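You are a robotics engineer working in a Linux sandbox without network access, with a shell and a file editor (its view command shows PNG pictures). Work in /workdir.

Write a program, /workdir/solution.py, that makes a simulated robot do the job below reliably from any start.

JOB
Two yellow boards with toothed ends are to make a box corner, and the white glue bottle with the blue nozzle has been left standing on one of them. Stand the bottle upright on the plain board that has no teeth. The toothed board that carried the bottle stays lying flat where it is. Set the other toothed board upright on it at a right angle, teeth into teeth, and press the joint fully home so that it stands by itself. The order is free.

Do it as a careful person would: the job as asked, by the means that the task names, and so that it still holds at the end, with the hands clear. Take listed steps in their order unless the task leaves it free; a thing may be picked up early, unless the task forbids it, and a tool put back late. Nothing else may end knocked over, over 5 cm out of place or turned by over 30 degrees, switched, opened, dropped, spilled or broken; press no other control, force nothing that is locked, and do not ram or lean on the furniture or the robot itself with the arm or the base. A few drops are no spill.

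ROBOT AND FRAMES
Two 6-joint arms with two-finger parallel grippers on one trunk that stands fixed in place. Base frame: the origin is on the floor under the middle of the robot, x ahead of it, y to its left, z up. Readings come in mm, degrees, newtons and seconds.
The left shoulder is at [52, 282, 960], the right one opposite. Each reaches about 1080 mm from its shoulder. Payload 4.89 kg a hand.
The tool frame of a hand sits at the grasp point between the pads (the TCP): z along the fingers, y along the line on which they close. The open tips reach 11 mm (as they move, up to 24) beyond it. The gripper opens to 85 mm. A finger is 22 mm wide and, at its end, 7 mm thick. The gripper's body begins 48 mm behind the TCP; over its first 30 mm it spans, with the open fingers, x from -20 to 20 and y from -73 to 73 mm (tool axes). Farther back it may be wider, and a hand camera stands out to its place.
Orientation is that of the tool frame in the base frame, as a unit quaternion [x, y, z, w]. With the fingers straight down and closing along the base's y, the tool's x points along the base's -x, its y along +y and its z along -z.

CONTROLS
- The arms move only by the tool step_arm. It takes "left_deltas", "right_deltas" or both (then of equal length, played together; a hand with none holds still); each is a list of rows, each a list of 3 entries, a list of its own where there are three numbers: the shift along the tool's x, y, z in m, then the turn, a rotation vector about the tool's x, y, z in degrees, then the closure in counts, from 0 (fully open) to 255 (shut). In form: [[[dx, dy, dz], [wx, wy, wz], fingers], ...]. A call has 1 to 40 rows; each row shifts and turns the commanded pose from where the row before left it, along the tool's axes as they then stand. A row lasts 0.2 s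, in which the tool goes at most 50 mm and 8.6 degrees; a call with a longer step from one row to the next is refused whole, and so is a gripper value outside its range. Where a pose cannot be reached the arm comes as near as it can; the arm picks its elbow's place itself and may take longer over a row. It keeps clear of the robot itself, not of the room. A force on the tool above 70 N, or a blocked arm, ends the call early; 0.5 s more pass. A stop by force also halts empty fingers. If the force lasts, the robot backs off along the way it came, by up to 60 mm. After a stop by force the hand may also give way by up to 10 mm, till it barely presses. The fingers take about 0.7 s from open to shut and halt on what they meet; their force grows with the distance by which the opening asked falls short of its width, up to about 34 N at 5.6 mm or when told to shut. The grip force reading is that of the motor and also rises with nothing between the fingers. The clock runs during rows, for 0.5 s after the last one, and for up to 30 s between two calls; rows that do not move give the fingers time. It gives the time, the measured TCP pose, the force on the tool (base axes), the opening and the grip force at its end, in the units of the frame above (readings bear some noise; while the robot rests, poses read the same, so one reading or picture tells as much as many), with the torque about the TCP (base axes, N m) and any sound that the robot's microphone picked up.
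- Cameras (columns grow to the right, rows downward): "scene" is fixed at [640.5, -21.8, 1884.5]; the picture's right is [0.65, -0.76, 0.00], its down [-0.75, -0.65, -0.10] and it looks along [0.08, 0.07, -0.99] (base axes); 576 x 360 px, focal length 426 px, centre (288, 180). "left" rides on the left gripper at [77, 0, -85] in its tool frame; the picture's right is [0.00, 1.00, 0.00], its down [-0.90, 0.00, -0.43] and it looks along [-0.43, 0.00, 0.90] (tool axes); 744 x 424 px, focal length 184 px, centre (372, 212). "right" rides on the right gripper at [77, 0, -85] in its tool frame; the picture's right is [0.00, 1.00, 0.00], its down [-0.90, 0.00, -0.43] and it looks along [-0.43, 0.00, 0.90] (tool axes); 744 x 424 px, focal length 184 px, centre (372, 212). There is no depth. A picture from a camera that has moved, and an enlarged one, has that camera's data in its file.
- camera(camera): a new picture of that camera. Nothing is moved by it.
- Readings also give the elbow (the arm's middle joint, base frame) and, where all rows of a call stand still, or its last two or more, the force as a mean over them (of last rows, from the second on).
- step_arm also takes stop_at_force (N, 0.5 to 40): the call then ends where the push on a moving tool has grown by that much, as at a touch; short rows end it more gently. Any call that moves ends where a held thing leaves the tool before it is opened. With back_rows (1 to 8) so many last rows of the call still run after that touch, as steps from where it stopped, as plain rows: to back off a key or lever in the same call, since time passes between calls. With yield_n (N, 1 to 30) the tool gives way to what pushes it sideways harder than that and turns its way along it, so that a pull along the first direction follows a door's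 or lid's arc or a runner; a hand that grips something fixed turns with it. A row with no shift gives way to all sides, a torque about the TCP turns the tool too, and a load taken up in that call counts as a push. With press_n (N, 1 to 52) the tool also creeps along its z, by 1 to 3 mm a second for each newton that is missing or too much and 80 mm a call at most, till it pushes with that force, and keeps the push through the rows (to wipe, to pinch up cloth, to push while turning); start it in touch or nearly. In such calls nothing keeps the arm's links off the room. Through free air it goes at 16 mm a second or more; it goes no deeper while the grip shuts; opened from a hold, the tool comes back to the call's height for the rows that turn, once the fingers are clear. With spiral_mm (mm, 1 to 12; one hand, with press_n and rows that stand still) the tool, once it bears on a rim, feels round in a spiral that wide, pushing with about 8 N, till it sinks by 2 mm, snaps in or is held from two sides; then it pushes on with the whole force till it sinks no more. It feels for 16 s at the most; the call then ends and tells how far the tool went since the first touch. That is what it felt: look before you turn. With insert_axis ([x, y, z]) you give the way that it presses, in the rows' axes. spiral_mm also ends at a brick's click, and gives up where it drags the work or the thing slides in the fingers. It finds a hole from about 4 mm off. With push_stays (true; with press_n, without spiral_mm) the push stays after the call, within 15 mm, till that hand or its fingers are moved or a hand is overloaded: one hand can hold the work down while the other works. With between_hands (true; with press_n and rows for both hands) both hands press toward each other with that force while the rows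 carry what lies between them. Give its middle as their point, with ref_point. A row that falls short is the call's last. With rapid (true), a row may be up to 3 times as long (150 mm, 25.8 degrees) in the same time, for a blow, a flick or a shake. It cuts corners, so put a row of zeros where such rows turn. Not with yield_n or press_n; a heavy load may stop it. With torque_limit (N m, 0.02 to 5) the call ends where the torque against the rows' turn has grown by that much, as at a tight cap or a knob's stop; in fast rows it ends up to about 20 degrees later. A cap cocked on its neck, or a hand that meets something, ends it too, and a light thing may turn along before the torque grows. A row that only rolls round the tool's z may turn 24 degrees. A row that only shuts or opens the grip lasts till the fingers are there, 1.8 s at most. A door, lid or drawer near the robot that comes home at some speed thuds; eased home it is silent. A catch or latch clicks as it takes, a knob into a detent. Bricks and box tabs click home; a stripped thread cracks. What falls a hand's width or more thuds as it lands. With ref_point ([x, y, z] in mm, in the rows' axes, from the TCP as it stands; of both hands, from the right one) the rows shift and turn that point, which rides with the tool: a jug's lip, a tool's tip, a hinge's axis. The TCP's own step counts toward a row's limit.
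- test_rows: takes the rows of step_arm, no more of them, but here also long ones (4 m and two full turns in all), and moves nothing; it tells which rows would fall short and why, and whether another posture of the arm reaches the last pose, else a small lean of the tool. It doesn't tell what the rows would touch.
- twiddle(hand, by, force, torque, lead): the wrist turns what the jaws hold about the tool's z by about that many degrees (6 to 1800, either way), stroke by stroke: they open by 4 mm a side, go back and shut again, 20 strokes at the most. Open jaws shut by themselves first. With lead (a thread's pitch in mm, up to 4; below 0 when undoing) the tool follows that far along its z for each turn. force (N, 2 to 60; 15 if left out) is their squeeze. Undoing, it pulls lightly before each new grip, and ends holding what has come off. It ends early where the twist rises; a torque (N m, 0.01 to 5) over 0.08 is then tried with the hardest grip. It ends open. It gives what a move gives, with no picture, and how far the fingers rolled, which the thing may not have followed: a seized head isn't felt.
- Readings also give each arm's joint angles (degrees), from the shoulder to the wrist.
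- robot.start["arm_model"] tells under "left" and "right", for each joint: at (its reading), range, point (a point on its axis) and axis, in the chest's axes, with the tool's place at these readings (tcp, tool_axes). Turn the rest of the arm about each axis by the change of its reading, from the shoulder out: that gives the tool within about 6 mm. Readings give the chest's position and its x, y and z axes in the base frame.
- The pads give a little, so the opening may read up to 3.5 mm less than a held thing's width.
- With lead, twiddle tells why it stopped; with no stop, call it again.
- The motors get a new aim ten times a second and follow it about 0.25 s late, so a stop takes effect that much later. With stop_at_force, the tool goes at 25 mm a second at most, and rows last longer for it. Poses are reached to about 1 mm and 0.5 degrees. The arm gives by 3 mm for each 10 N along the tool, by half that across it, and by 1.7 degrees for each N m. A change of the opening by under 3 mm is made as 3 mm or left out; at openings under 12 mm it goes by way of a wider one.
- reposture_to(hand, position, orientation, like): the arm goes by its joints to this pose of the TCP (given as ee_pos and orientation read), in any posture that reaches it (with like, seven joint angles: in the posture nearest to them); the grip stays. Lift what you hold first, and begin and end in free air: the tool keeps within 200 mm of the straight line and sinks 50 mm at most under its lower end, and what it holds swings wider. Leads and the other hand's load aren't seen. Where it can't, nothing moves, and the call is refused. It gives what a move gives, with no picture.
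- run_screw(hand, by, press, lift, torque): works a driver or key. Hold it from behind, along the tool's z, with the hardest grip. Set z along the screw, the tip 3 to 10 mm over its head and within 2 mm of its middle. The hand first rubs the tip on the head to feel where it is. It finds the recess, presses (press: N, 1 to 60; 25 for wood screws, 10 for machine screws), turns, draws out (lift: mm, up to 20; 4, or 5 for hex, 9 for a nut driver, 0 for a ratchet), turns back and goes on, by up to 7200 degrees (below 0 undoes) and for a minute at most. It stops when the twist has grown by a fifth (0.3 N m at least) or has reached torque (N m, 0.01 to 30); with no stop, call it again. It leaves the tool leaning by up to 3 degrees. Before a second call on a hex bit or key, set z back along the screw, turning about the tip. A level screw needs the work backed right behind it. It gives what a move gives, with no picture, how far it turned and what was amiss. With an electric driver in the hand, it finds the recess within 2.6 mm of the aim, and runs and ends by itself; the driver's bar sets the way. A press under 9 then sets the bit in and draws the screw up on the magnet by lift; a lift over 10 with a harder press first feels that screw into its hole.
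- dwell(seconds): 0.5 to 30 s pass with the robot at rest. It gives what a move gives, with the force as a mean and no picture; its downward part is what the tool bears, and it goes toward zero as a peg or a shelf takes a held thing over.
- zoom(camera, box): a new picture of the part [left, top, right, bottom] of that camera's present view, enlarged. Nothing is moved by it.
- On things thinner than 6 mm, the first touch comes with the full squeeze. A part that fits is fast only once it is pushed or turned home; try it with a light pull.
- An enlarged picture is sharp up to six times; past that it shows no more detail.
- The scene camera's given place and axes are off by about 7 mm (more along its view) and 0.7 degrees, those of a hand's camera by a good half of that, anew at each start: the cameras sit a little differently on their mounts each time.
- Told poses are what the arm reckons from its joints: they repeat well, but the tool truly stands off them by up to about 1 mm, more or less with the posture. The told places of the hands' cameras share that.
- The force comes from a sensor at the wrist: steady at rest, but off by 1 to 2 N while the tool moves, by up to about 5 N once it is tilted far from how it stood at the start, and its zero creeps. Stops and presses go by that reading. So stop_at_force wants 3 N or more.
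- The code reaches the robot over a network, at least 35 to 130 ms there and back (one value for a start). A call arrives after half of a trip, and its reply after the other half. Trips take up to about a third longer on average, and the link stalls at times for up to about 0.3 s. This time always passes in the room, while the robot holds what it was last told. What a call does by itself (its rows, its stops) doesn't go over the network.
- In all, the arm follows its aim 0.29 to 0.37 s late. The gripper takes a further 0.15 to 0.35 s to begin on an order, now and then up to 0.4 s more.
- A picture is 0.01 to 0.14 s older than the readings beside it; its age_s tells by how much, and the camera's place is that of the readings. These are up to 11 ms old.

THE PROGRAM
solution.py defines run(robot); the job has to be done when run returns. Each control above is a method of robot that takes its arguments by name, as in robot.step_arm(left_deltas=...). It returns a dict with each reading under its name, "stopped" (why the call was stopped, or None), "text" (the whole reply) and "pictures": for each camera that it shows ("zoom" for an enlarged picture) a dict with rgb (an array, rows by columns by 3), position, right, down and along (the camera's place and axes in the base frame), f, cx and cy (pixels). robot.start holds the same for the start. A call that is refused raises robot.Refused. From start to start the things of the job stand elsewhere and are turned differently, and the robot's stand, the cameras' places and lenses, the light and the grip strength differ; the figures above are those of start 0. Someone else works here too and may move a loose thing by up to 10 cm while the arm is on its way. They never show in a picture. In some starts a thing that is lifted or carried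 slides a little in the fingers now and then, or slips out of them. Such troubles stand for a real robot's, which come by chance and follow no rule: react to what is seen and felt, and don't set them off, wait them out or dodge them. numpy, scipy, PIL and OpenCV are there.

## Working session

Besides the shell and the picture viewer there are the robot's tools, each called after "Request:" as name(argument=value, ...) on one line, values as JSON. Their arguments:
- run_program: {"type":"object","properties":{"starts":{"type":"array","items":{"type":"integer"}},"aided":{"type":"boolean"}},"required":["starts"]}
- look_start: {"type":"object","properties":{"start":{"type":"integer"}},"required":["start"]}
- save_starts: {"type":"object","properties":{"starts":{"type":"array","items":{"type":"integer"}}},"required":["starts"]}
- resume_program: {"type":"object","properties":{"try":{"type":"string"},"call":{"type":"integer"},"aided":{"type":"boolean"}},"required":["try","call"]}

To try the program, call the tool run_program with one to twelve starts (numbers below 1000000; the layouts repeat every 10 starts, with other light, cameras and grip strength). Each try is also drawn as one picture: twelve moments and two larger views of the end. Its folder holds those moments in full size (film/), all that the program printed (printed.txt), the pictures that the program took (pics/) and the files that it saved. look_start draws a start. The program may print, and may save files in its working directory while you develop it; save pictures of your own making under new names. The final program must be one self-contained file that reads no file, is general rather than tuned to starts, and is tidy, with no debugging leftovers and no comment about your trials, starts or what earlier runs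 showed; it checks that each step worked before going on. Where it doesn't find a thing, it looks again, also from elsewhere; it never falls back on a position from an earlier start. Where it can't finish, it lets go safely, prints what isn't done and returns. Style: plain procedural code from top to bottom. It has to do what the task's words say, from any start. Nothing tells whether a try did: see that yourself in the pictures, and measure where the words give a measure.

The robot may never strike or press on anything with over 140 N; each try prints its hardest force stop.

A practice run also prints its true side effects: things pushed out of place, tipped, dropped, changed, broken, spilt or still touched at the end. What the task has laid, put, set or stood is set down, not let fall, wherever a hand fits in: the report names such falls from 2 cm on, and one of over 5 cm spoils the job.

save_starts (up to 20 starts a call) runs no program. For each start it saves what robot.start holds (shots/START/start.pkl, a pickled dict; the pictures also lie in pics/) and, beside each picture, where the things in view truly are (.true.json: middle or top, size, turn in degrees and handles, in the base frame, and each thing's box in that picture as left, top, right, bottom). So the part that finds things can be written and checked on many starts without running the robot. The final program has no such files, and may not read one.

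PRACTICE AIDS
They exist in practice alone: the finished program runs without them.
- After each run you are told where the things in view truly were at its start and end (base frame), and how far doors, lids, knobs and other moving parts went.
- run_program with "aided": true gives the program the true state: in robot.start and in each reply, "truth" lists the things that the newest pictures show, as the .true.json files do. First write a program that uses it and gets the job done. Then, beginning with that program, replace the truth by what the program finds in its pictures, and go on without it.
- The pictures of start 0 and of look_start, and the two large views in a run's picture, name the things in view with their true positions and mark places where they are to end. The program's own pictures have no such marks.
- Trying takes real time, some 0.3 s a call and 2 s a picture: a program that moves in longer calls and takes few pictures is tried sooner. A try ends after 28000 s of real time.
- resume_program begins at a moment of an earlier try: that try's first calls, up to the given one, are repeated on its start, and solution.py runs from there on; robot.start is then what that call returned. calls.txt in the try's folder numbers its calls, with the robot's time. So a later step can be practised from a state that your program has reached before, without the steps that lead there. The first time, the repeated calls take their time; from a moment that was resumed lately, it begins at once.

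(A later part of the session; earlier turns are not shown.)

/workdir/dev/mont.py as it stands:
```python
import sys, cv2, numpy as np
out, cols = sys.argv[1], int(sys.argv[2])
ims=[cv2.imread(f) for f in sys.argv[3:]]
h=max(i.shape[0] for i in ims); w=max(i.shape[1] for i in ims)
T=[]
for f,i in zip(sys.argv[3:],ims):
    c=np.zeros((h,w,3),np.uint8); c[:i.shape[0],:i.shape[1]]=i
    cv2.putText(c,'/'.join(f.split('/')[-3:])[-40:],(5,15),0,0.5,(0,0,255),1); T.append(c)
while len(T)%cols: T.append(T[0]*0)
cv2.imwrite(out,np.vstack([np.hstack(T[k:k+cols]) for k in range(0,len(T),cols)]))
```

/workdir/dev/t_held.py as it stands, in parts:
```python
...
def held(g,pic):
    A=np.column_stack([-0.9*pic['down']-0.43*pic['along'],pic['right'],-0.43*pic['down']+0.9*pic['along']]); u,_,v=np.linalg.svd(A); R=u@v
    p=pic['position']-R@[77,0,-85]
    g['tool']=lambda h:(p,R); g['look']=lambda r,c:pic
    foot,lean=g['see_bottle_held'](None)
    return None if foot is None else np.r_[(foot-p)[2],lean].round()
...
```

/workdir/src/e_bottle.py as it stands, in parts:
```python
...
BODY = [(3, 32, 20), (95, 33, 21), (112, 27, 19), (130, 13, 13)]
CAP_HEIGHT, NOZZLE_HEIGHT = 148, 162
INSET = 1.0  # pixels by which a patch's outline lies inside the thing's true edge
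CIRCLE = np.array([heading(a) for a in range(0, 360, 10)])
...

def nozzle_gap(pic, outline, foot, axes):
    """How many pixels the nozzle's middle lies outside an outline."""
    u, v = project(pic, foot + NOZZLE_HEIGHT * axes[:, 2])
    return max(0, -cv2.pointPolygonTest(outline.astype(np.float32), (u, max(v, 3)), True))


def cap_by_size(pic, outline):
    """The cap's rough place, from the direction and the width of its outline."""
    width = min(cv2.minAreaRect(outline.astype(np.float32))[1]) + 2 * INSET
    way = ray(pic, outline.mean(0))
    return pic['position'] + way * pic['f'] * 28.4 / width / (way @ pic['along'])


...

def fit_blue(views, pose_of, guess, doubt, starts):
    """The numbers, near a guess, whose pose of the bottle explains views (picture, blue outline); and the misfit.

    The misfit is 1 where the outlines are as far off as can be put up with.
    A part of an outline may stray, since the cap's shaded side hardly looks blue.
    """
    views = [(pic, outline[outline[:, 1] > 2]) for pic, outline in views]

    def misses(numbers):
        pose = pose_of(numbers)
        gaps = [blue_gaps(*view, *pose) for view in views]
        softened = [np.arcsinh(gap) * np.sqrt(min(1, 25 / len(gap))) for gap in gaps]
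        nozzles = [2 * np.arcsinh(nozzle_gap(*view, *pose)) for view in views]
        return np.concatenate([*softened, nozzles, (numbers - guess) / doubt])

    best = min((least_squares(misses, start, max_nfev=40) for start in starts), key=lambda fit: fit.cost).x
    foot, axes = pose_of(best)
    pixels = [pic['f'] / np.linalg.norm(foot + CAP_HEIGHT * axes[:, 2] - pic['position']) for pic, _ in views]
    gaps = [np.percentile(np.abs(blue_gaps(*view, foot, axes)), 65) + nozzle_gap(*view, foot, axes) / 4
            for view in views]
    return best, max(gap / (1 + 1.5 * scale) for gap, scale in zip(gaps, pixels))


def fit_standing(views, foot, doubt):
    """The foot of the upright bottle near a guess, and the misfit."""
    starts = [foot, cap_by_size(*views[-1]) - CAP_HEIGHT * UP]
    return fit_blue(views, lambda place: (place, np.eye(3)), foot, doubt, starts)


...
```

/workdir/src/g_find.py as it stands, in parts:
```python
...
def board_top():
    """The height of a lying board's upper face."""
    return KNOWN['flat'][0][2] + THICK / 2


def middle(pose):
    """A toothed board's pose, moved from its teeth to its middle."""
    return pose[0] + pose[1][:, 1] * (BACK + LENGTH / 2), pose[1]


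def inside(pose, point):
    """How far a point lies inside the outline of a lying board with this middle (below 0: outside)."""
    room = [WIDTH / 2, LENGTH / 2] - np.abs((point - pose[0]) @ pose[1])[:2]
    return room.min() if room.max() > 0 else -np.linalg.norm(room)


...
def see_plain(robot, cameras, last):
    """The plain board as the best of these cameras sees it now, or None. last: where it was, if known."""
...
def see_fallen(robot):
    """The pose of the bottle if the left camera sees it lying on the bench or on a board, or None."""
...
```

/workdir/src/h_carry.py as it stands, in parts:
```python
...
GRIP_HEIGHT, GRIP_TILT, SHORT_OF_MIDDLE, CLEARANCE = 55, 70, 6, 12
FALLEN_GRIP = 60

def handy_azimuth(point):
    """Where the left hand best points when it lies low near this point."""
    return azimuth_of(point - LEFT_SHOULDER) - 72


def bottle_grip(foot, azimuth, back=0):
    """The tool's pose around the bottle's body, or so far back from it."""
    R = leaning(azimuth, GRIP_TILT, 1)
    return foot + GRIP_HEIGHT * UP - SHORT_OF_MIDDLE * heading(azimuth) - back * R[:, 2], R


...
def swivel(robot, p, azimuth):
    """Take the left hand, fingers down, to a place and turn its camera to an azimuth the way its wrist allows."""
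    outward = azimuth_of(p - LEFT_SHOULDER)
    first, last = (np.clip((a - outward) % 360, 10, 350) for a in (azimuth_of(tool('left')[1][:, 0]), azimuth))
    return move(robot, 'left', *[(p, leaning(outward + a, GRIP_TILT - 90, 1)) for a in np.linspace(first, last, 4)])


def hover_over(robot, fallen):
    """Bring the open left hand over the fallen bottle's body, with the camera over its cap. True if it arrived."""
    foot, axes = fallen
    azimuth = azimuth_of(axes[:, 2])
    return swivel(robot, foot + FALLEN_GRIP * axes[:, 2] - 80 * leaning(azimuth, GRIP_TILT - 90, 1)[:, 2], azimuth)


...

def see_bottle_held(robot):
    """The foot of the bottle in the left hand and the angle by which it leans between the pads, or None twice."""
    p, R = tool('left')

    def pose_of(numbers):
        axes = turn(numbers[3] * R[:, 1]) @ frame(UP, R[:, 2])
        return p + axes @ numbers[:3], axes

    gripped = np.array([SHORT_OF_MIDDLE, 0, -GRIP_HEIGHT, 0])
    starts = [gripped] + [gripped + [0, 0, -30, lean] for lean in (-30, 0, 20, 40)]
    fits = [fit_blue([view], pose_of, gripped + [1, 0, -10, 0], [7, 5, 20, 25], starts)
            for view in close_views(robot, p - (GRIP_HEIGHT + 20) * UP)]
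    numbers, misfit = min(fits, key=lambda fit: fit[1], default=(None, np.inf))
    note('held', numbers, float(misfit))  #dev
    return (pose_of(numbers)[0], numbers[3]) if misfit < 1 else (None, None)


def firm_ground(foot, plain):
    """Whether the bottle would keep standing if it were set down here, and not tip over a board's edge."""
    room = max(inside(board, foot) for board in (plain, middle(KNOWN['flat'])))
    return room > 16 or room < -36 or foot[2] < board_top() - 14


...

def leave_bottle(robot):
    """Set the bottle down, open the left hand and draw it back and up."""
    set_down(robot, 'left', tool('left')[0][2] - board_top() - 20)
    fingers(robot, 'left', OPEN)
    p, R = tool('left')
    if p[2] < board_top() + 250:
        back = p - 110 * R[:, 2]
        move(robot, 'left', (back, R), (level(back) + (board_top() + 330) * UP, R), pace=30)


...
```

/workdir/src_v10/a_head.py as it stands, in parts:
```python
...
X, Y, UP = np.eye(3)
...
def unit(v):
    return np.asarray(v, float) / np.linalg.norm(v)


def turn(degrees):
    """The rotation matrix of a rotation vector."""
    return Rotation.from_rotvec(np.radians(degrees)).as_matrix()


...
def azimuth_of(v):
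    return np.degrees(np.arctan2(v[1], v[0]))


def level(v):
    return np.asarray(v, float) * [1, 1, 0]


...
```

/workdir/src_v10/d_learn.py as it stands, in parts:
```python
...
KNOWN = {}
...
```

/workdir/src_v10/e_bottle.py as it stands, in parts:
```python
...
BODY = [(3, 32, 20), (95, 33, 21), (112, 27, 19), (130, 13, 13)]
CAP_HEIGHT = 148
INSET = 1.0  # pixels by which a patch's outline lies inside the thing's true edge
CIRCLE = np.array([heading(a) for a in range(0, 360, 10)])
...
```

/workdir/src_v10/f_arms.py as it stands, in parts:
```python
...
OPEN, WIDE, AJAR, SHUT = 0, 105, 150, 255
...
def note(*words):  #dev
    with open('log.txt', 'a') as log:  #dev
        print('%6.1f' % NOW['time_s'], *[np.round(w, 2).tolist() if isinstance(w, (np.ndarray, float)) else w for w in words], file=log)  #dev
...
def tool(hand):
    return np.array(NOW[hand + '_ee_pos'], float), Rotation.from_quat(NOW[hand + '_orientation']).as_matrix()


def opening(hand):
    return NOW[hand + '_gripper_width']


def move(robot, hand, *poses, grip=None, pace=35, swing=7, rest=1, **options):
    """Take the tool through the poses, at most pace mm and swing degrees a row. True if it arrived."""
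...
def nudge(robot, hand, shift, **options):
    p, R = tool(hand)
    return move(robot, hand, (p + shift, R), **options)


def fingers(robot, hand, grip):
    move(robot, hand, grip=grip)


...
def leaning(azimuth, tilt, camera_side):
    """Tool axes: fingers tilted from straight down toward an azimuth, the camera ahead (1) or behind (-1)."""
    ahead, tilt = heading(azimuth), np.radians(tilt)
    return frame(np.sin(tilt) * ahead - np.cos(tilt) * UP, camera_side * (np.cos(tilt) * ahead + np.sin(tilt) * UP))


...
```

View /workdir/m.png

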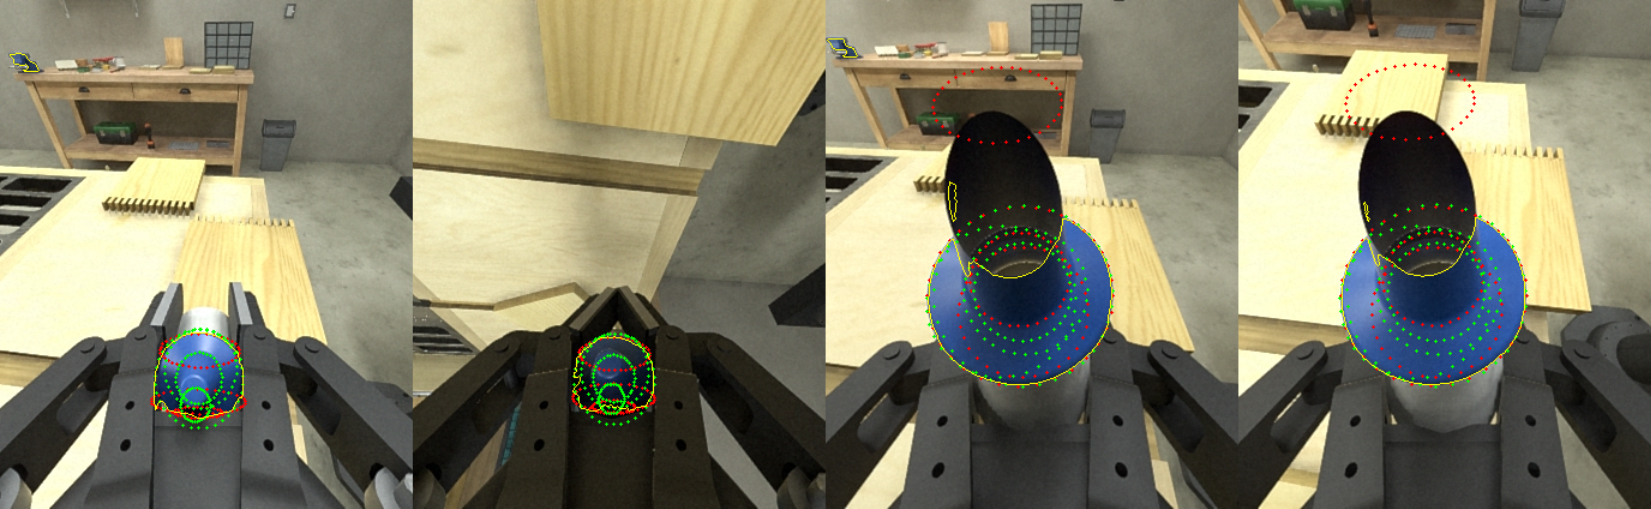

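```bash
cd /workdir && python3 - <<'E'
p='src/e_bottle.py'; s=open(p).read()
i=s.index("def nozzle_gap"); j=s.index("def cap_by_size"); s=s[:i]+s[j:]
s=s.replace("CAP_HEIGHT, NOZZLE_HEIGHT = 148, 162\n","CAP_HEIGHT = 148\n")
old=open('src_v10/e_bottle.py').read()
def fn(t,a,b): return t[t.index(a):t.index(b)]
s=s.replace(fn(s,"def fit_blue","def fit_standing"),fn(old,"def fit_blue","def fit_standing"))
open(p,'w').write(s)
E
cat > dev/f8.py <<'E'
_count = {}
def _first(name):
    _count[name] = _count.get(name, 0) + 1
    return _count[name]
_carry = carry_bottle
def carry_bottle(robot, plain):
    if _first('carry') == 1:
        rng = np.random.default_rng(int(abs(robot.start['left_ee_pos'][0]) * 10 + abs(robot.start['right_ee_pos'][1]) * 100 + robot.start['pictures']['scene']['position'][0] * 10))
        cap_az, part = rng.uniform(0, 360), rng.uniform(0.3, 1)
        foot, lean = see_bottle_held(robot)
        spot = level(foot + part * (plain[0] - foot))
        az = azimuth_of(tool('left')[1][:, 2])
        nudge(robot, 'left', 25 * UP)
        move(robot, 'left', (spot + (board_top() + 85) * UP, leaning(az, 70, 1)))
        move(robot, 'left', *[(spot + (board_top() + 85) * UP, leaning(az, t, 1)) for t in (40, 10, -20)])
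        swivel(robot, spot + (board_top() + 60) * UP, cap_az)
        nudge(robot, 'left', -48 * UP, pace=3, stop_at_force=2.5)
        fingers(robot, 'left', OPEN)
        nudge(robot, 'left', 120 * UP)
        swivel(robot, tool('left')[0], 180)
        note('FAULT laid down', spot, cap_az)
        return
    return _carry(robot, plain)
def join_boards(robot):
    return True
_run = run
def run(robot):
    _count.clear()
    _run(robot)
E
python3 dev/build.py dev/f8.py
```

```text
1411 lines
```

Request:
run_program(starts=[0,1,2,3,4,5,6,7,8,9])

```text
start 0: the program ran to its end; ended at 215 s after 129 calls; force stops 0; side effects: glue tipped; glue on the floor; glue was dropped, not set down; picture: runs/048_start0/film.png
truly, at the start (base frame, mm): glue bottle middle [710.0, 30.0, 976.0], turned -90.0 degrees; uncut blank middle [760.0, 303.0, 879.0], turned 12.0 degrees; yellow pine side board middle [697.0, -10.0, 879.0], turned -90.0 degrees
truly, at the end (base frame, mm): glue bottle middle [330.0, 145.0, 21.0], turned -17.0 degrees; uncut blank middle [751.0, 337.0, 879.0], turned 4.0 degrees; yellow pine side board middle [698.0, -11.0, 879.0], turned -90.0 degrees; yellow pine end board middle [865.0, -233.0, 879.0], turned 90.0 degrees
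Not done: the bottle is not seen standing on the plain board.
Not done: the toothed boards are not joined.

start 1: the program ran to its end; ended at 107 s after 79 calls; force stops 0; side effects: blank was pushed out of place; picture: runs/048_start1/film.png
truly, at the start (base frame, mm): glue bottle middle [710.0, -20.0, 976.0], turned -90.0 degrees; uncut blank middle [798.0, 259.0, 879.0], turned 178.0 degrees; yellow pine side board middle [697.0, -60.0, 879.0], turned -90.0 degrees
truly, at the end (base frame, mm): glue bottle middle [815.0, 402.0, 976.0], turned -68.0 degrees; uncut blank middle [816.0, 395.0, 879.0], turned 170.0 degrees; yellow pine side board middle [697.0, -60.0, 879.0], turned -90.0 degrees; yellow pine end board middle [865.0, -283.0, 879.0], turned 90.0 degrees

start 2: the program ran to its end; ended at 103 s after 70 calls; force stops 0; side effects: none; picture: runs/048_start2/film.png
truly, at the start (base frame, mm): glue bottle middle [760.0, 30.0, 976.0], turned -90.0 degrees; uncut blank middle [809.0, 482.0, 879.0], turned -72.0 degrees; yellow pine side board middle [747.0, -10.0, 879.0], turned -90.0 degrees; yellow pine end board middle [915.0, -233.0, 879.0], turned 90.0 degrees
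truly, at the end (base frame, mm): glue bottle middle [808.0, 487.0, 976.0], turned -62.0 degrees; uncut blank middle [809.0, 482.0, 879.0], turned -72.0 degrees; yellow pine side board middle [747.0, -10.0, 879.0], turned -90.0 degrees; yellow pine end board middle [915.0, -233.0, 879.0], turned 90.0 degrees

start 3: the program ran to its end; ended at 99 s after 73 calls; force stops 0; side effects: none; picture: runs/048_start3/film.png
truly, at the start (base frame, mm): glue bottle middle [710.0, 30.0, 976.0], turned -90.0 degrees; uncut blank middle [762.0, 277.0, 879.0], turned -152.0 degrees; yellow pine side board middle [697.0, -10.0, 879.0], turned -90.0 degrees
truly, at the end (base frame, mm): glue bottle middle [764.0, 275.0, 976.0], turned -76.0 degrees; uncut blank middle [762.0, 277.0, 879.0], turned -152.0 degrees; yellow pine side board middle [697.0, -10.0, 879.0], turned -90.0 degrees; yellow pine end board middle [865.0, -233.0, 879.0], turned 90.0 degrees

start 4: the program ran to its end; ended at 148 s after 95 calls; force stops 0; side effects: none; picture: runs/048_start4/film.png
truly, at the start (base frame, mm): glue bottle middle [660.0, -20.0, 976.0], turned -90.0 degrees; uncut blank middle [744.0, 406.0, 879.0], turned -60.0 degrees; yellow pine side board middle [647.0, -60.0, 879.0], turned -90.0 degrees; yellow pine end board middle [815.0, -283.0, 879.0], turned 90.0 degrees
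truly, at the end (base frame, mm): glue bottle middle [742.0, 410.0, 976.0], turned -61.0 degrees; uncut blank middle [744.0, 406.0, 879.0], turned -60.0 degrees; yellow pine side board middle [647.0, -60.0, 879.0], turned -90.0 degrees; yellow pine end board middle [815.0, -283.0, 879.0], turned 90.0 degrees

start 5: the program ran to its end; ended at 148 s after 88 calls; force stops 0; side effects: none; picture: runs/048_start5/film.png
truly, at the start (base frame, mm): glue bottle middle [710.0, -20.0, 976.0], turned -90.0 degrees; uncut blank middle [745.0, 256.0, 879.0], turned 89.0 degrees; yellow pine side board middle [697.0, -60.0, 879.0], turned -90.0 degrees; yellow pine end board middle [865.0, -283.0, 879.0], turned 90.0 degrees
truly, at the end (base frame, mm): glue bottle middle [742.0, 264.0, 976.0], turned 15.0 degrees; uncut blank middle [745.0, 256.0, 879.0], turned 89.0 degrees; yellow pine side board middle [697.0, -60.0, 879.0], turned -90.0 degrees; yellow pine end board middle [865.0, -283.0, 879.0], turned 90.0 degrees

start 6: the program ran to its end; ended at 121 s after 80 calls; force stops 0; side effects: none; picture: runs/048_start6/film.png
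truly, at the start (base frame, mm): glue bottle middle [760.0, 80.0, 976.0], turned -90.0 degrees; uncut blank middle [863.0, 329.0, 879.0], turned 109.0 degrees; yellow pine side board middle [747.0, 40.0, 879.0], turned -90.0 degrees
truly, at the end (base frame, mm): glue bottle middle [862.0, 330.0, 976.0], turned -160.0 degrees; uncut blank middle [863.0, 329.0, 879.0], turned 109.0 degrees; yellow pine side board middle [747.0, 40.0, 879.0], turned -90.0 degrees; yellow pine end board middle [915.0, -183.0, 879.0], turned 90.0 degrees

start 7: the program ran to its end; ended at 116 s after 97 calls; force stops 0; side effects: glue tipped; glue bottle was let fall 5 cm into its place; picture: runs/048_start7/film.png
truly, at the start (base frame, mm): glue bottle middle [710.0, 30.0, 976.0], turned -90.0 degrees; uncut blank middle [854.0, 377.0, 879.0], turned 51.0 degrees; yellow pine side board middle [697.0, -10.0, 879.0], turned -90.0 degrees; yellow pine end board middle [865.0, -233.0, 879.0], turned 90.0 degrees
truly, at the end (base frame, mm): glue bottle middle [954.0, 244.0, 896.0], turned -135.0 degrees; uncut blank middle [854.0, 377.0, 879.0], turned 52.0 degrees; yellow pine side board middle [697.0, -10.0, 879.0], turned -90.0 degrees; yellow pine end board middle [865.0, -233.0, 879.0], turned 90.0 degrees
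Not done: the bottle is not seen standing on the plain board.
Not done: the toothed boards are not joined.

start 8: the program ran to its end; ended at 105 s after 72 calls; force stops 0; side effects: none; picture: runs/048_start8/film.png
truly, at the start (base frame, mm): glue bottle middle [760.0, 80.0, 976.0], turned -90.0 degrees; uncut blank middle [822.0, 318.0, 879.0], turned 52.0 degrees; yellow pine side board middle [747.0, 40.0, 879.0], turned -90.0 degrees
truly, at the end (base frame, mm): glue bottle middle [823.0, 317.0, 976.0], turned -74.0 degrees; uncut blank middle [822.0, 318.0, 879.0], turned 52.0 degrees; yellow pine side board middle [747.0, 40.0, 879.0], turned -90.0 degrees; yellow pine end board middle [915.0, -183.0, 879.0], turned 90.0 degrees

start 9: the program ran to its end; ended at 167 s after 116 calls; force stops 0; side effects: none; picture: runs/048_start9/film.png
truly, at the start (base frame, mm): glue bottle middle [710.0, 30.0, 976.0], turned -90.0 degrees; uncut blank middle [761.0, 308.0, 879.0], turned -148.0 degrees; yellow pine side board middle [697.0, -10.0, 879.0], turned -90.0 degrees
truly, at the end (base frame, mm): glue bottle middle [767.0, 318.0, 976.0], turned 23.0 degrees; uncut blank middle [769.0, 311.0, 879.0], turned -148.0 degrees; yellow pine side board middle [697.0, -10.0, 879.0], turned -90.0 degrees; yellow pine end board middle [865.0, -233.0, 879.0], turned 90.0 degrees
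```

```bash
cd /workdir && for s in 0 1 7; do echo == $s; sed -n '/FAULT/,$p' runs/048_start$s/log.txt | grep -v " plain \| sight " | head -48 | cut -c1-190; done
```

```text
== 0
  50.9 FAULT laid down [755.28, 262.16, 0.0] 355.46
  51.8 move left [754.8, 261.7, 1049.6] off [0.0, 0.1, 0.0] [-0.03, 0.0, -0.47] F [0.2, -0.4, 0.6] w 85.2 
  54.2 move left [717.6, 262.3, 1218.7] off [0.49, 0.74, 0.18] [0.0, 0.0, 0.0] F [0.2, -0.7, 0.6] w 85.2 
  56.0 move left [600.6, 219.6, 1229.6] off [0.6, -0.4, -0.4] [-0.04, -0.01, 0.22] F [1.0, -0.3, 0.4] w 85.2 
  56.0 survey [760.72, 303.68, 878.99] None
  56.0 fallen []
  58.4 move left [679.8, 370.0, 1199.4] off [-0.2, 0.0, -0.6] [-0.23, 0.18, -0.02] F [-0.1, 0.1, 0.0] w 85.2 
  58.4 survey [760.35, 303.56, 878.99] None
  58.4 fallen [724.66, 263.7, 884.96] [0.98, -0.19, 0.04] [0.2]
  66.9 move left [810.4, 248.3, 962.2] off [-0.04, 0.91, -0.38] [0.32, -0.11, -0.04] F [0.6, 1.0, -0.6] w 85.2 
  66.9 fallen [680.54, 165.29, 915.87] [0.95, 0.22, -0.2] [0.2]
  79.3 move left [764.5, 183.9, 979.6] off [-0.02, -0.39, 0.81] [-0.13, 0.03, -0.25] F [0.6, 0.8, -0.6] w 85.2 
  84.7 move left [736.8, 177.4, 903.1] off [9.08, 1.88, 26.83] [0.13, 0.01, 0.09] F [0.4, 0.6, 0.0] w 85.2 stopped in row 24 (left hand): the force on the tool changed by as much as was aske
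  85.9 move left [737.4, 178.3, 910.7] off [0.6, 0.9, -0.4] [-0.11, -0.01, 0.02] F [1.4, 0.3, -0.3] w 85.2 
  88.1 move left [737.4, 178.2, 910.7] off [0.0, -0.1, 0.0] [-0.11, -0.01, 0.02] F [1.2, 0.1, -0.2] w 64.8 
  97.9 move left [737.5, 178.3, 920.5] off [0.1, 0.1, -0.02] [0.17, 0.11, -0.15] F [0.3, 0.6, -2.7] w 64.8 
 103.1 move left [737.1, 178.3, 959.8] off [-0.3, 0.1, -0.72] [-0.36, 0.01, 0.29] F [0.4, -0.9, -2.5] w 64.8 
 103.1 held [19.22, -0.14, -58.51, 8.17] 0.19
 106.8 move left [737.4, 178.2, 926.9] off [0.3, -0.1, 18.38] [0.07, -0.06, 0.05] F [0.4, -0.5, -0.2] w 64.8 stopped in row 14 (left hand): the force on the tool changed by as much as was as
 108.2 move left [737.4, 178.2, 927.0] off [0.0, 0.0, 0.1] [0.0, 0.0, 0.0] F [0.2, -0.2, 0.0] w 85.2 
 111.7 move left [720.2, 278.6, 1218.9] off [0.29, -1.67, 0.38] [0.0, 0.0, 0.0] F [-0.3, -0.9, -0.3] w 85.2 
 116.3 move left [680.1, 370.2, 1200.4] off [0.1, 0.2, 0.4] [0.35, 0.07, -0.08] F [0.5, -0.2, 0.2] w 85.2 
 116.3 survey [752.18, 325.9, 878.99] None
 116.3 fallen [801.04, 109.0, 810.85] [-0.41, -0.76, 0.51] [0.91]
 120.0 move left [560.5, 129.8, 1240.8] off [0.5, -0.2, 0.8] [-0.01, -0.01, 0.31] F [0.0, -0.1, -0.4] w 85.2 
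 120.0 survey [753.1, 325.74, 878.99] None
 120.0 fallen [795.98, 164.4, 865.89] [-0.36, -0.9, 0.25] [0.18]
 126.4 move left [764.0, 83.9, 956.4] off [-0.42, -1.06, 0.42] [-0.12, -0.1, -0.2] F [1.1, -0.5, -1.0] w 85.2 
 126.4 fallen [772.46, 179.76, 907.18] [-0.33, -0.94, 0.1] [0.18]
 128.8 move left [744.3, 97.4, 987.9] off [0.47, -0.17, -0.73] [0.07, -0.01, -0.05] F [0.5, 0.7, 0.3] w 85.2 
 135.4 move left [756.1, 132.7, 886.6] off [-0.62, -0.35, 2.02] [-0.07, 0.09, 0.01] F [0.4, -0.3, 1.5] w 85.2 
 136.6 move left [756.0, 132.7, 893.8] off [-0.1, 0.0, -0.8] [0.16, -0.03, 0.0] F [0.7, 0.1, -0.7] w 85.2 
 138.7 move left [756.1, 132.7, 893.9] off [0.1, 0.0, 0.1] [0.0, 0.0, 0.0] F [1.0, 0.3, -0.3] w 65.2 
 141.0 move left [756.7, 133.0, 920.4] off [0.6, 0.3, -0.12] [-0.11, 0.11, -0.16] F [-0.3, 0.9, -3.1] w 65.2 
 146.0 move left [756.0, 133.1, 960.7] off [-0.1, 0.4, 0.18] [-0.2, -0.27, 0.39] F [0.3, -0.9, -3.2] w 65.2 
 146.0 held [1.56, 0.56, -43.45, 18.89] 1.33
 150.8 move left [756.1, 132.7, 913.2] off [0.1, -0.4, 4.68] [0.11, 0.12, 0.02] F [0.4, -0.5, -0.3] w 65.2 stopped in row 19 (left hand): the force on the tool changed by as much as was aske
 152.2 move left [756.1, 132.8, 913.3] off [0.0, 0.1, 0.1] [-0.06, -0.07, 0.04] F [0.4, 0.0, -0.5] w 85.2 
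 155.8 move left [743.9, 235.5, 1218.1] off [-0.39, -0.11, -0.42] [-0.12, 0.11, 0.02] F [-0.2, -0.9, -3.2] w 85.2 
 160.7 heard: thud
 160.7 move left [559.9, 129.7, 1239.9] off [-0.1, -0.3, -0.1] [0.26, -0.28, 0.04] F [-0.4, 0.2, 0.1] w 85.2 
 160.7 survey [752.27, 331.42, 878.99] None
 160.7 fallen [697.16, 168.35, 859.93] [0.07, -0.95, 0.3] [0.17]
 168.2 move left [703.0, 83.6, 952.8] off [-0.43, -0.45, -0.51] [0.11, 0.31, 0.08] F [0.8, 0.5, -0.5] w 85.2 
 168.2 fallen [673.24, 180.29, 896.26] [0.13, -0.97, 0.19] [0.09]
 170.6 move left [684.5, 94.8, 982.4] off [-0.04, 0.05, -0.35] [-0.22, -0.35, -0.01] F [0.0, 0.5, -0.3] w 85.2 
 176.9 move left [679.7, 129.4, 887.0] off [-0.51, -2.29, 8.14] [-0.33, -0.01, -0.08] F [0.2, 2.9, 0.3] w 85.2 stopped in row 28 (left hand): the force on the tool changed by as much as was 
 178.1 move left [679.6, 128.8, 895.4] off [-0.1, -0.6, 0.4] [0.17, -0.0, 0.08] F [0.9, 0.4, -1.1] w 85.2 
== 1
  44.9 FAULT laid down [784.15, 219.91, 0.0] 270.99
  45.8 move left [784.7, 220.5, 1066.6] off [0.0, 0.0, 0.1] [-0.11, -0.0, -0.02] F [1.0, -0.1, 0.0] w 85.2 
  48.0 move left [746.7, 220.2, 1219.1] off [-0.31, 0.43, 0.31] [-0.36, 0.22, 0.05] F [0.7, -0.5, -0.3] w 85.2 
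  49.9 move left [600.3, 220.9, 1229.3] off [0.3, 0.9, -0.7] [0.04, -0.15, -0.23] F [1.2, -0.1, -0.1] w 85.2 
  49.9 survey [816.58, 393.57, 879.26] None
  49.9 fallen [804.78, 309.58, 881.35] [-0.07, -1.0, 0.06] [0.13]
  58.5 move left [798.1, 222.8, 960.3] off [-0.49, 0.25, 0.01] [0.22, 0.04, 0.04] F [1.8, 0.7, 0.7] w 85.2 
  58.5 fallen [784.81, 312.98, 914.37] [-0.0, -1.0, -0.07] [0.11]
  60.6 move left [784.4, 226.1, 985.2] off [-0.23, 0.33, 0.04] [-0.21, -0.23, -0.01] F [1.3, 0.9, 0.0] w 85.2 
  66.7 move left [785.0, 259.3, 893.2] off [0.11, -4.04, 11.5] [-0.09, 0.09, -0.07] F [2.0, 0.2, 1.8] w 85.2 stopped in row 28 (left hand): the force on the tool changed by as much as was as
  67.9 move left [785.0, 259.2, 901.4] off [0.0, -0.1, 0.2] [0.09, -0.07, -0.09] F [1.4, 0.9, -0.2] w 85.2 
  70.6 move left [785.1, 259.2, 901.6] off [0.1, 0.0, 0.2] [-0.0, -0.03, 0.16] F [1.4, 0.8, 0.1] w 42.0 
  72.3 move left [784.7, 258.9, 920.7] off [-0.4, -0.3, -0.09] [0.02, 0.44, 0.05] F [1.0, 0.9, -2.6] w 42.0 
  77.3 move left [785.1, 259.8, 960.9] off [0.0, 0.6, 0.11] [-0.23, -0.43, 0.23] F [-5.5, -3.8, -3.7] w 42.0 
  77.3 held [1.44, -1.08, -55.16, 1.12] 0.13
  79.0 move left [791.3, 286.9, 955.1] off [-0.07, -0.21, -0.81] [0.21, 0.15, -0.2] F [-5.8, -3.7, -3.5] w 42.0 
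  79.0 held [1.26, -1.42, -54.81, 0.7] 0.12
  80.8 move left [797.8, 314.4, 955.5] off [0.07, 0.24, -0.08] [-0.08, 0.01, -0.12] F [-5.3, -4.0, -3.5] w 42.0 
  80.8 held [2.04, -1.33, -54.9, 1.12] 0.13
  82.6 move left [804.1, 341.7, 956.3] off [0.1, -0.22, 0.67] [-0.06, -0.01, -0.04] F [-5.4, -3.9, -3.8] w 42.0 
  82.6 held [2.85, -1.3, -55.15, 1.7] 0.16
  84.4 move left [810.1, 370.3, 955.4] off [0.17, 0.36, -0.43] [0.0, 0.03, 0.12] F [-5.6, -3.9, -3.4] w 42.0 
  84.4 held [4.27, -1.47, -54.99, 2.54] 0.15
  86.2 move left [815.1, 399.7, 955.8] off [0.17, -0.53, 0.26] [0.12, -0.2, 0.03] F [-5.3, -4.1, -3.4] w 42.0 
  86.2 held [4.41, -1.75, -54.88, 2.34] 0.16
  88.6 move left [814.9, 400.4, 944.0] off [-0.2, 0.7, 35.21] [-0.11, -0.05, 0.11] F [-4.9, -3.7, -0.6] w 42.0 stopped in row 7 (left hand): the force on the tool changed by as much as was a
  90.2 move left [814.9, 400.4, 943.9] off [0.0, 0.0, -0.1] [-0.01, 0.04, -0.22] F [-5.4, -3.7, -0.8] w 85.2 
  93.5 move left [769.5, 491.0, 1219.0] off [0.47, -2.24, 0.21] [0.0, 0.0, 0.0] F [-5.0, -3.5, -1.8] w 85.2 
  98.5 move left [600.9, 220.7, 1230.0] off [0.9, 0.7, 0.0] [0.07, 0.1, 0.25] F [0.9, 0.0, -0.2] w 85.2 
  98.5 survey [816.42, 393.6, 879.26] [819.8, 402.88, 885.19]
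 102.7 move left [694.9, 14.3, 1218.2] off [-1.52, -0.87, -1.06] [0.03, 0.31, -0.19] F [-3.4, -1.9, -0.6] w 85.2 
 106.4 move left [600.4, 220.4, 1229.5] off [0.4, 0.4, -0.5] [0.04, -0.26, -0.23] F [0.9, -0.5, 0.1] w 85.2 
 106.4 survey [816.59, 393.52, 879.26] [819.92, 402.76, 885.15]
 106.4 END True True
== 7
  47.2 FAULT laid down [828.76, 325.44, 0.0] 159.56
  48.2 move left [828.9, 325.9, 1053.5] off [-0.1, 0.1, 0.0] [0.02, -0.0, -0.11] F [0.3, 0.9, 0.1] w 85.3 
  50.6 move left [790.8, 326.6, 1219.6] off [-0.41, -0.2, 0.29] [0.0, 0.0, 0.0] F [0.8, 0.7, -0.1] w 85.3 
  53.0 move left [600.2, 220.1, 1229.5] off [0.2, 0.1, -0.5] [0.11, -0.01, 0.02] F [0.7, 0.7, 0.0] w 85.3 
  53.0 survey [853.5, 377.9, 879.79] None
  53.0 fallen [903.16, 286.29, 939.66] [-0.9, 0.4, -0.14] [0.15]
  58.2 move left [824.0, 321.9, 1006.9] off [0.08, 0.21, 0.36] [0.2, 0.05, -0.28] F [0.1, 0.3, 0.2] w 85.3 
  58.2 fallen [905.56, 293.81, 931.76] [-0.94, 0.34, -0.07] [0.13]
  60.5 move left [824.1, 323.2, 1002.9] off [0.43, -0.67, -0.06] [-0.22, 0.04, 0.24] F [0.6, 0.6, -0.3] w 85.3 
  66.6 move left [855.2, 311.9, 912.7] off [-4.19, 1.92, 13.14] [0.04, 0.11, -0.11] F [1.6, -0.1, 0.9] w 84.8 stopped in row 27 (left hand): the force on the tool changed by as much as was a
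  67.7 move left [855.0, 312.3, 920.8] off [-0.2, 0.4, 0.1] [-0.04, -0.11, 0.11] F [0.3, 0.3, -0.3] w 85.3 
  70.2 move left [855.0, 312.3, 920.9] off [0.0, 0.0, 0.1] [0.0, 0.0, 0.0] F [0.1, 0.0, -0.3] w 42.0 
  75.6 move left [854.6, 312.4, 921.0] off [-0.4, 0.1, -0.31] [-0.04, -0.17, -0.02] F [-0.7, 0.4, 1.2] w 42.0 
  80.9 move left [854.8, 311.8, 961.5] off [-0.2, -0.5, 0.19] [0.25, -0.03, 0.18] F [-0.5, -1.1, 1.1] w 41.2 
  80.9 held None inf
  82.2 move left [855.3, 311.7, 960.4] off [0.5, -0.1, 51.09] [0.09, 0.13, 0.02] F [-1.4, -1.2, -2.3] w 41.2 stopped in row 3 (left hand): the force on the tool changed by as much as was ask
  83.8 move left [855.2, 311.4, 961.0] off [-0.1, -0.3, 0.6] [-0.34, 0.24, -0.01] F [-1.3, -1.3, 0.5] w 85.3 
  87.2 move left [818.3, 408.7, 1219.7] off [-1.18, 0.39, 0.39] [0.11, 0.04, -0.11] F [-1.4, -1.1, 0.4] w 85.3 
  92.2 move left [599.9, 219.3, 1229.2] off [-0.1, -0.7, -0.8] [0.16, -0.26, -0.2] F [1.1, 0.6, -0.2] w 85.3 
  92.2 survey [853.29, 377.75, 879.79] None
  92.2 fallen []
  94.7 move left [679.3, 370.7, 1199.1] off [-0.7, 0.7, -0.9] [-0.13, -0.06, 0.1] F [0.2, -0.1, -0.2] w 85.3 
  94.7 survey [853.6, 377.98, 879.79] None
  94.7 fallen []
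  97.8 move left [560.5, 129.9, 1240.5] off [0.5, -0.1, 0.5] [-0.02, 0.35, 0.06] F [1.0, 0.9, 0.0] w 85.3 
  97.8 survey [853.01, 377.98, 879.79] None
  97.8 fallen []
 100.0 move left [600.6, 220.1, 1230.1] off [0.6, 0.1, 0.1] [0.13, -0.15, -0.09] F [0.5, 0.5, 0.1] w 85.3 
 100.0 survey [853.55, 377.78, 879.79] None
 100.0 fallen []
 102.5 move left [679.3, 369.9, 1199.5] off [-0.7, -0.1, -0.5] [-0.13, -0.06, 0.1] F [0.5, -0.3, 0.0] w 85.3 
 102.5 survey [853.25, 377.65, 879.79] None
 102.5 fallen []
 105.6 move left [559.6, 130.1, 1240.2] off [-0.4, 0.1, 0.2] [0.06, -0.14, 0.45] F [1.0, 0.4, 0.0] w 85.3 
 105.6 survey [853.33, 378.04, 879.79] None
 105.6 fallen []
 107.8 move left [601.1, 219.9, 1229.7] off [1.1, -0.1, -0.3] [-0.05, 0.21, -0.36] F [0.7, 0.4, 0.1] w 85.3 
 107.8 survey [853.43, 377.91, 879.79] None
 107.8 fallen []
 110.4 move left [680.1, 369.6, 1199.8] off [0.1, -0.4, -0.2] [0.0, -0.17, 0.0] F [0.6, 0.2, -0.1] w 85.3 
 110.4 survey [853.62, 377.77, 879.79] None
 110.4 fallen []
 113.5 move left [559.9, 130.1, 1240.1] off [-0.1, 0.1, 0.1] [-0.02, 0.1, -0.05] F [0.6, 0.6, 0.1] w 85.3 
 113.5 survey [853.06, 377.92, 879.79] None
 113.5 fallen []
 115.6 move left [599.6, 220.0, 1230.3] off [-0.4, 0.0, 0.3] [0.0, -0.26, 0.0] F [0.5, 0.9, 0.1] w 85.3 
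 115.6 survey [853.34, 378.0, 879.79] None
 115.6 fallen []
```

```bash
cd /workdir && sed -n '/held/,/FAULT/p' runs/048_start1/log.txt | head -12 | cut -c1-200; python3 dev/mont.py m.png 2 runs/048_start1/film.png runs/048_start7/film.png; python3 -c "
import cv2; i=cv2.imread('/workdir/m.png'); cv2.imwrite('/workdir/m.png',cv2.resize(i,None,fx=0.75,fy=0.75,interpolation=cv2.INTER_AREA))"
```

```text
  26.6 held [6.86, -0.97, -55.99, -0.85] 0.09
  28.0 move left [709.4, -12.3, 969.0] off [0.3, -0.2, -1.0] [0.07, 0.07, -0.05] F [-7.0, -3.4, -1.5] w 41.1 
  30.3 move left [783.3, 220.3, 974.7] off [-0.85, 0.39, 0.91] [-0.19, 0.07, 0.25] F [-6.7, -5.3, -3.2] w 41.1 
  34.3 move left [784.4, 219.2, 975.0] off [0.25, -0.71, 1.21] [0.12, -0.21, -0.2] F [0.9, -2.1, 1.9] w 41.1 
  36.0 move left [784.0, 220.1, 947.4] off [-0.15, 0.19, -1.39] [0.28, 0.04, 0.17] F [1.8, -0.1, 1.5] w 41.1 
  37.2 move left [783.7, 220.4, 945.3] off [-0.3, 0.3, 45.9] [-0.16, 0.03, -0.16] F [1.3, 0.7, -2.5] w 41.1 stopped in row 3 (left hand): the force on the tool changed by as much as was asked; the com
  39.0 move left [784.0, 220.7, 946.5] off [0.3, 0.3, 1.2] [-0.08, -0.08, -0.01] F [0.9, 0.7, 0.1] w 85.2 
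  40.7 move left [784.2, 220.6, 1066.2] off [0.2, -0.1, -0.3] [0.0, 0.0, 0.0] F [1.4, 0.7, -0.2] w 85.2 
  44.9 move left [784.7, 220.5, 1066.5] off [0.5, -0.1, 0.3] [0.41, -0.04, 0.31] F [0.8, -0.3, 0.2] w 85.2 
  44.9 FAULT laid down [784.15, 219.91, 0.0] 270.99
  77.3 held [1.44, -1.08, -55.16, 1.12] 0.13
  79.0 move left [791.3, 286.9, 955.1] off [-0.07, -0.21, -0.81] [0.21, 0.15, -0.2] F [-5.8, -3.7, -3.5] w 42.0 
```

View /workdir/m.png

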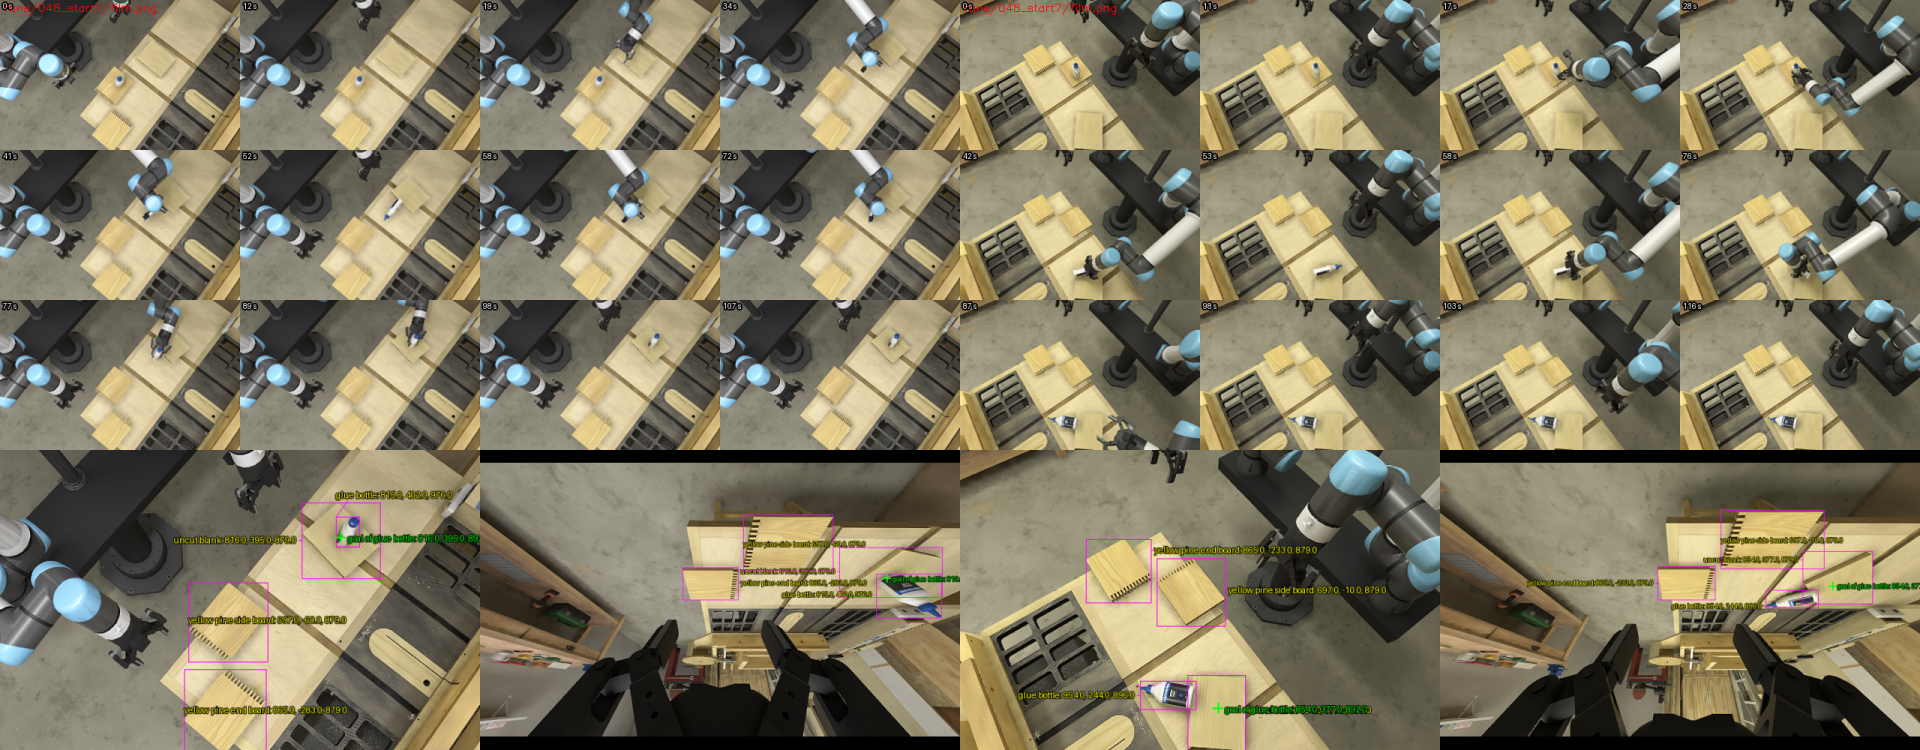

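```bash
cd /workdir && python3 - <<'E'
p='src/h_carry.py'; s=open(p).read()
def cut(a,b,new):
    global s
    i=s.index(a); j=s.index(b); s=s[:i]+new+s[j:]
cut("def hover_over","def see_bottle_held",'''def hover_over(robot, fallen, along):
    """Bring the open left hand over the fallen bottle, so far along it from its foot. True if it arrived."""
    foot, axes = fallen
    return swivel(robot, level(foot + along * axes[:, 2]) + (board_top() + 100) * UP, azimuth_of(axes[:, 2]))


def take_fallen(robot, fallen):
    """Grip the fallen bottle from above, turn it handily and tip it upright. True if it is held."""
    fallen = hover_over(robot, fallen, FALLEN_GRIP + 30) and see_fallen(robot)
    if not (fallen and hover_over(robot, fallen, FALLEN_GRIP)):
        return False
    nudge(robot, 'left', -112 * UP, pace=4, stop_at_force=4)
    nudge(robot, 'left', 7 * UP)
    fingers(robot, 'left', SHUT)
    if not 30 < opening('left') < 75:
        return False
    low = level(tool('left')[0]) + (board_top() + 20) * UP
    azimuth, angles = handy_azimuth(low), np.arange(0, 91, 10)
    heights = BODY[0][1] * np.cos(np.radians(angles)) + FALLEN_GRIP * np.sin(np.radians(angles))
    poses = [(low + height * UP, leaning(azimuth, GRIP_TILT - 90 + angle, 1)) for angle, height in zip(angles, heights)]
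    return swivel(robot, poses[0][0], azimuth) and move(robot, 'left', *poses, swing=5)


''')
cut("def firm_ground","def carry_bottle","")
cut("def carry_bottle","def leave_bottle",'''def carry_bottle(robot, plain):
    """Carry the gripped bottle low and upright to the plain board's middle.

    Once it has slid in the fingers it only goes as far as a board on which it can be taken anew,
    unless it has come down on the bench.
    """
    flat, checked = middle(KNOWN['flat']), False
    for _ in range(40):
        foot, lean = see_bottle_held(robot)
        if foot is None or opening('left') < 12:
            return
        p, R = tool('left')
        azimuth, tilt = azimuth_of(R[:, 2]), np.degrees(np.arccos(-R[2, 2]))
        slid = np.linalg.norm(bottle_grip(foot, azimuth)[0] - p) > 18 or abs(tilt - GRIP_TILT) > 6
        righting = min(-lean, 85 - tilt)
        way, rise = level(plain[0] - foot), board_top() + CLEARANCE - foot[2]
        distance = np.linalg.norm(way)
        if abs(righting) > 10:
            Q = turn(righting * R[:, 1])
            raised = level(p) + (board_top() + CLEARANCE + (Q @ (p - foot))[2]) * UP
            move(robot, 'left', (raised, R), (raised, Q @ R), pace=12, swing=5)
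        elif slid and (max(inside(flat, foot), inside(plain, foot)) > 22 or foot[2] < board_top() - 14):
            return
        elif distance < 10:
            seen = None if checked else see_plain(robot, ['right'], plain)
            if seen is None or np.linalg.norm(seen[0] - plain[0]) < 25:
                return
            plain, checked = seen, True
        elif rise > 4:
            nudge(robot, 'left', rise * UP, pace=12)
        elif slid and inside(flat, foot) > -15:
            nudge(robot, 'left', 40 * unit(level(flat[0] - foot)), pace=12)
        else:
            part = 1 / np.ceil(distance / 35)
            Q = turn(part * np.clip(handy_azimuth(plain[0]) - azimuth, -distance / 4, distance / 4) * UP)
            move(robot, 'left', (foot + part * way + Q @ (p - foot) + rise * UP, Q @ R), pace=12)


''')
s=s.replace("FALLEN_GRIP = 60","FALLEN_GRIP = 72")
open(p,'w').write(s)
E
cat > dev/f8.py <<'E'
_count = {}
def _first(name):
    _count[name] = _count.get(name, 0) + 1
    return _count[name]
_carry = carry_bottle
def carry_bottle(robot, plain):
    if _first('carry') == 1:
        rng = np.random.default_rng(int(abs(robot.start['left_ee_pos'][0]) * 10 + abs(robot.start['right_ee_pos'][1]) * 100 + robot.start['pictures']['scene']['position'][0] * 10))
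        cap_az, part, roll = rng.uniform(0, 360), rng.uniform(0.25, 0.8), rng.random() < 0.7
        foot, lean = see_bottle_held(robot)
        spot = level(foot + part * (plain[0] - foot))
        az = azimuth_of(tool('left')[1][:, 2])
        move(robot, 'left', *[(level(foot) + (board_top() + h) * UP, leaning(az, t, 1)) for t, h in ((70, 90), (40, 95), (10, 85), (-20, 75))])
        swivel(robot, spot + (board_top() + 75) * UP, cap_az)
        nudge(robot, 'left', -64 * UP, pace=3, stop_at_force=3)
        fingers(robot, 'left', OPEN)
        if roll:
            nudge(robot, 'left', 28 * UP)
            nudge(robot, 'left', 45 * tool('left')[1][:, 1] * np.sign(tool('left')[1][0, 1]), pace=8)
        nudge(robot, 'left', 90 * UP)
        swivel(robot, tool('left')[0], 180)
        note('FAULT laid down', spot, cap_az, roll)
        return
    return _carry(robot, plain)
def join_boards(robot):
    return True
_run = run
def run(robot):
    _count.clear()
    _run(robot)
E
python3 dev/build.py dev/f8.py
```

```text
1401 lines
```

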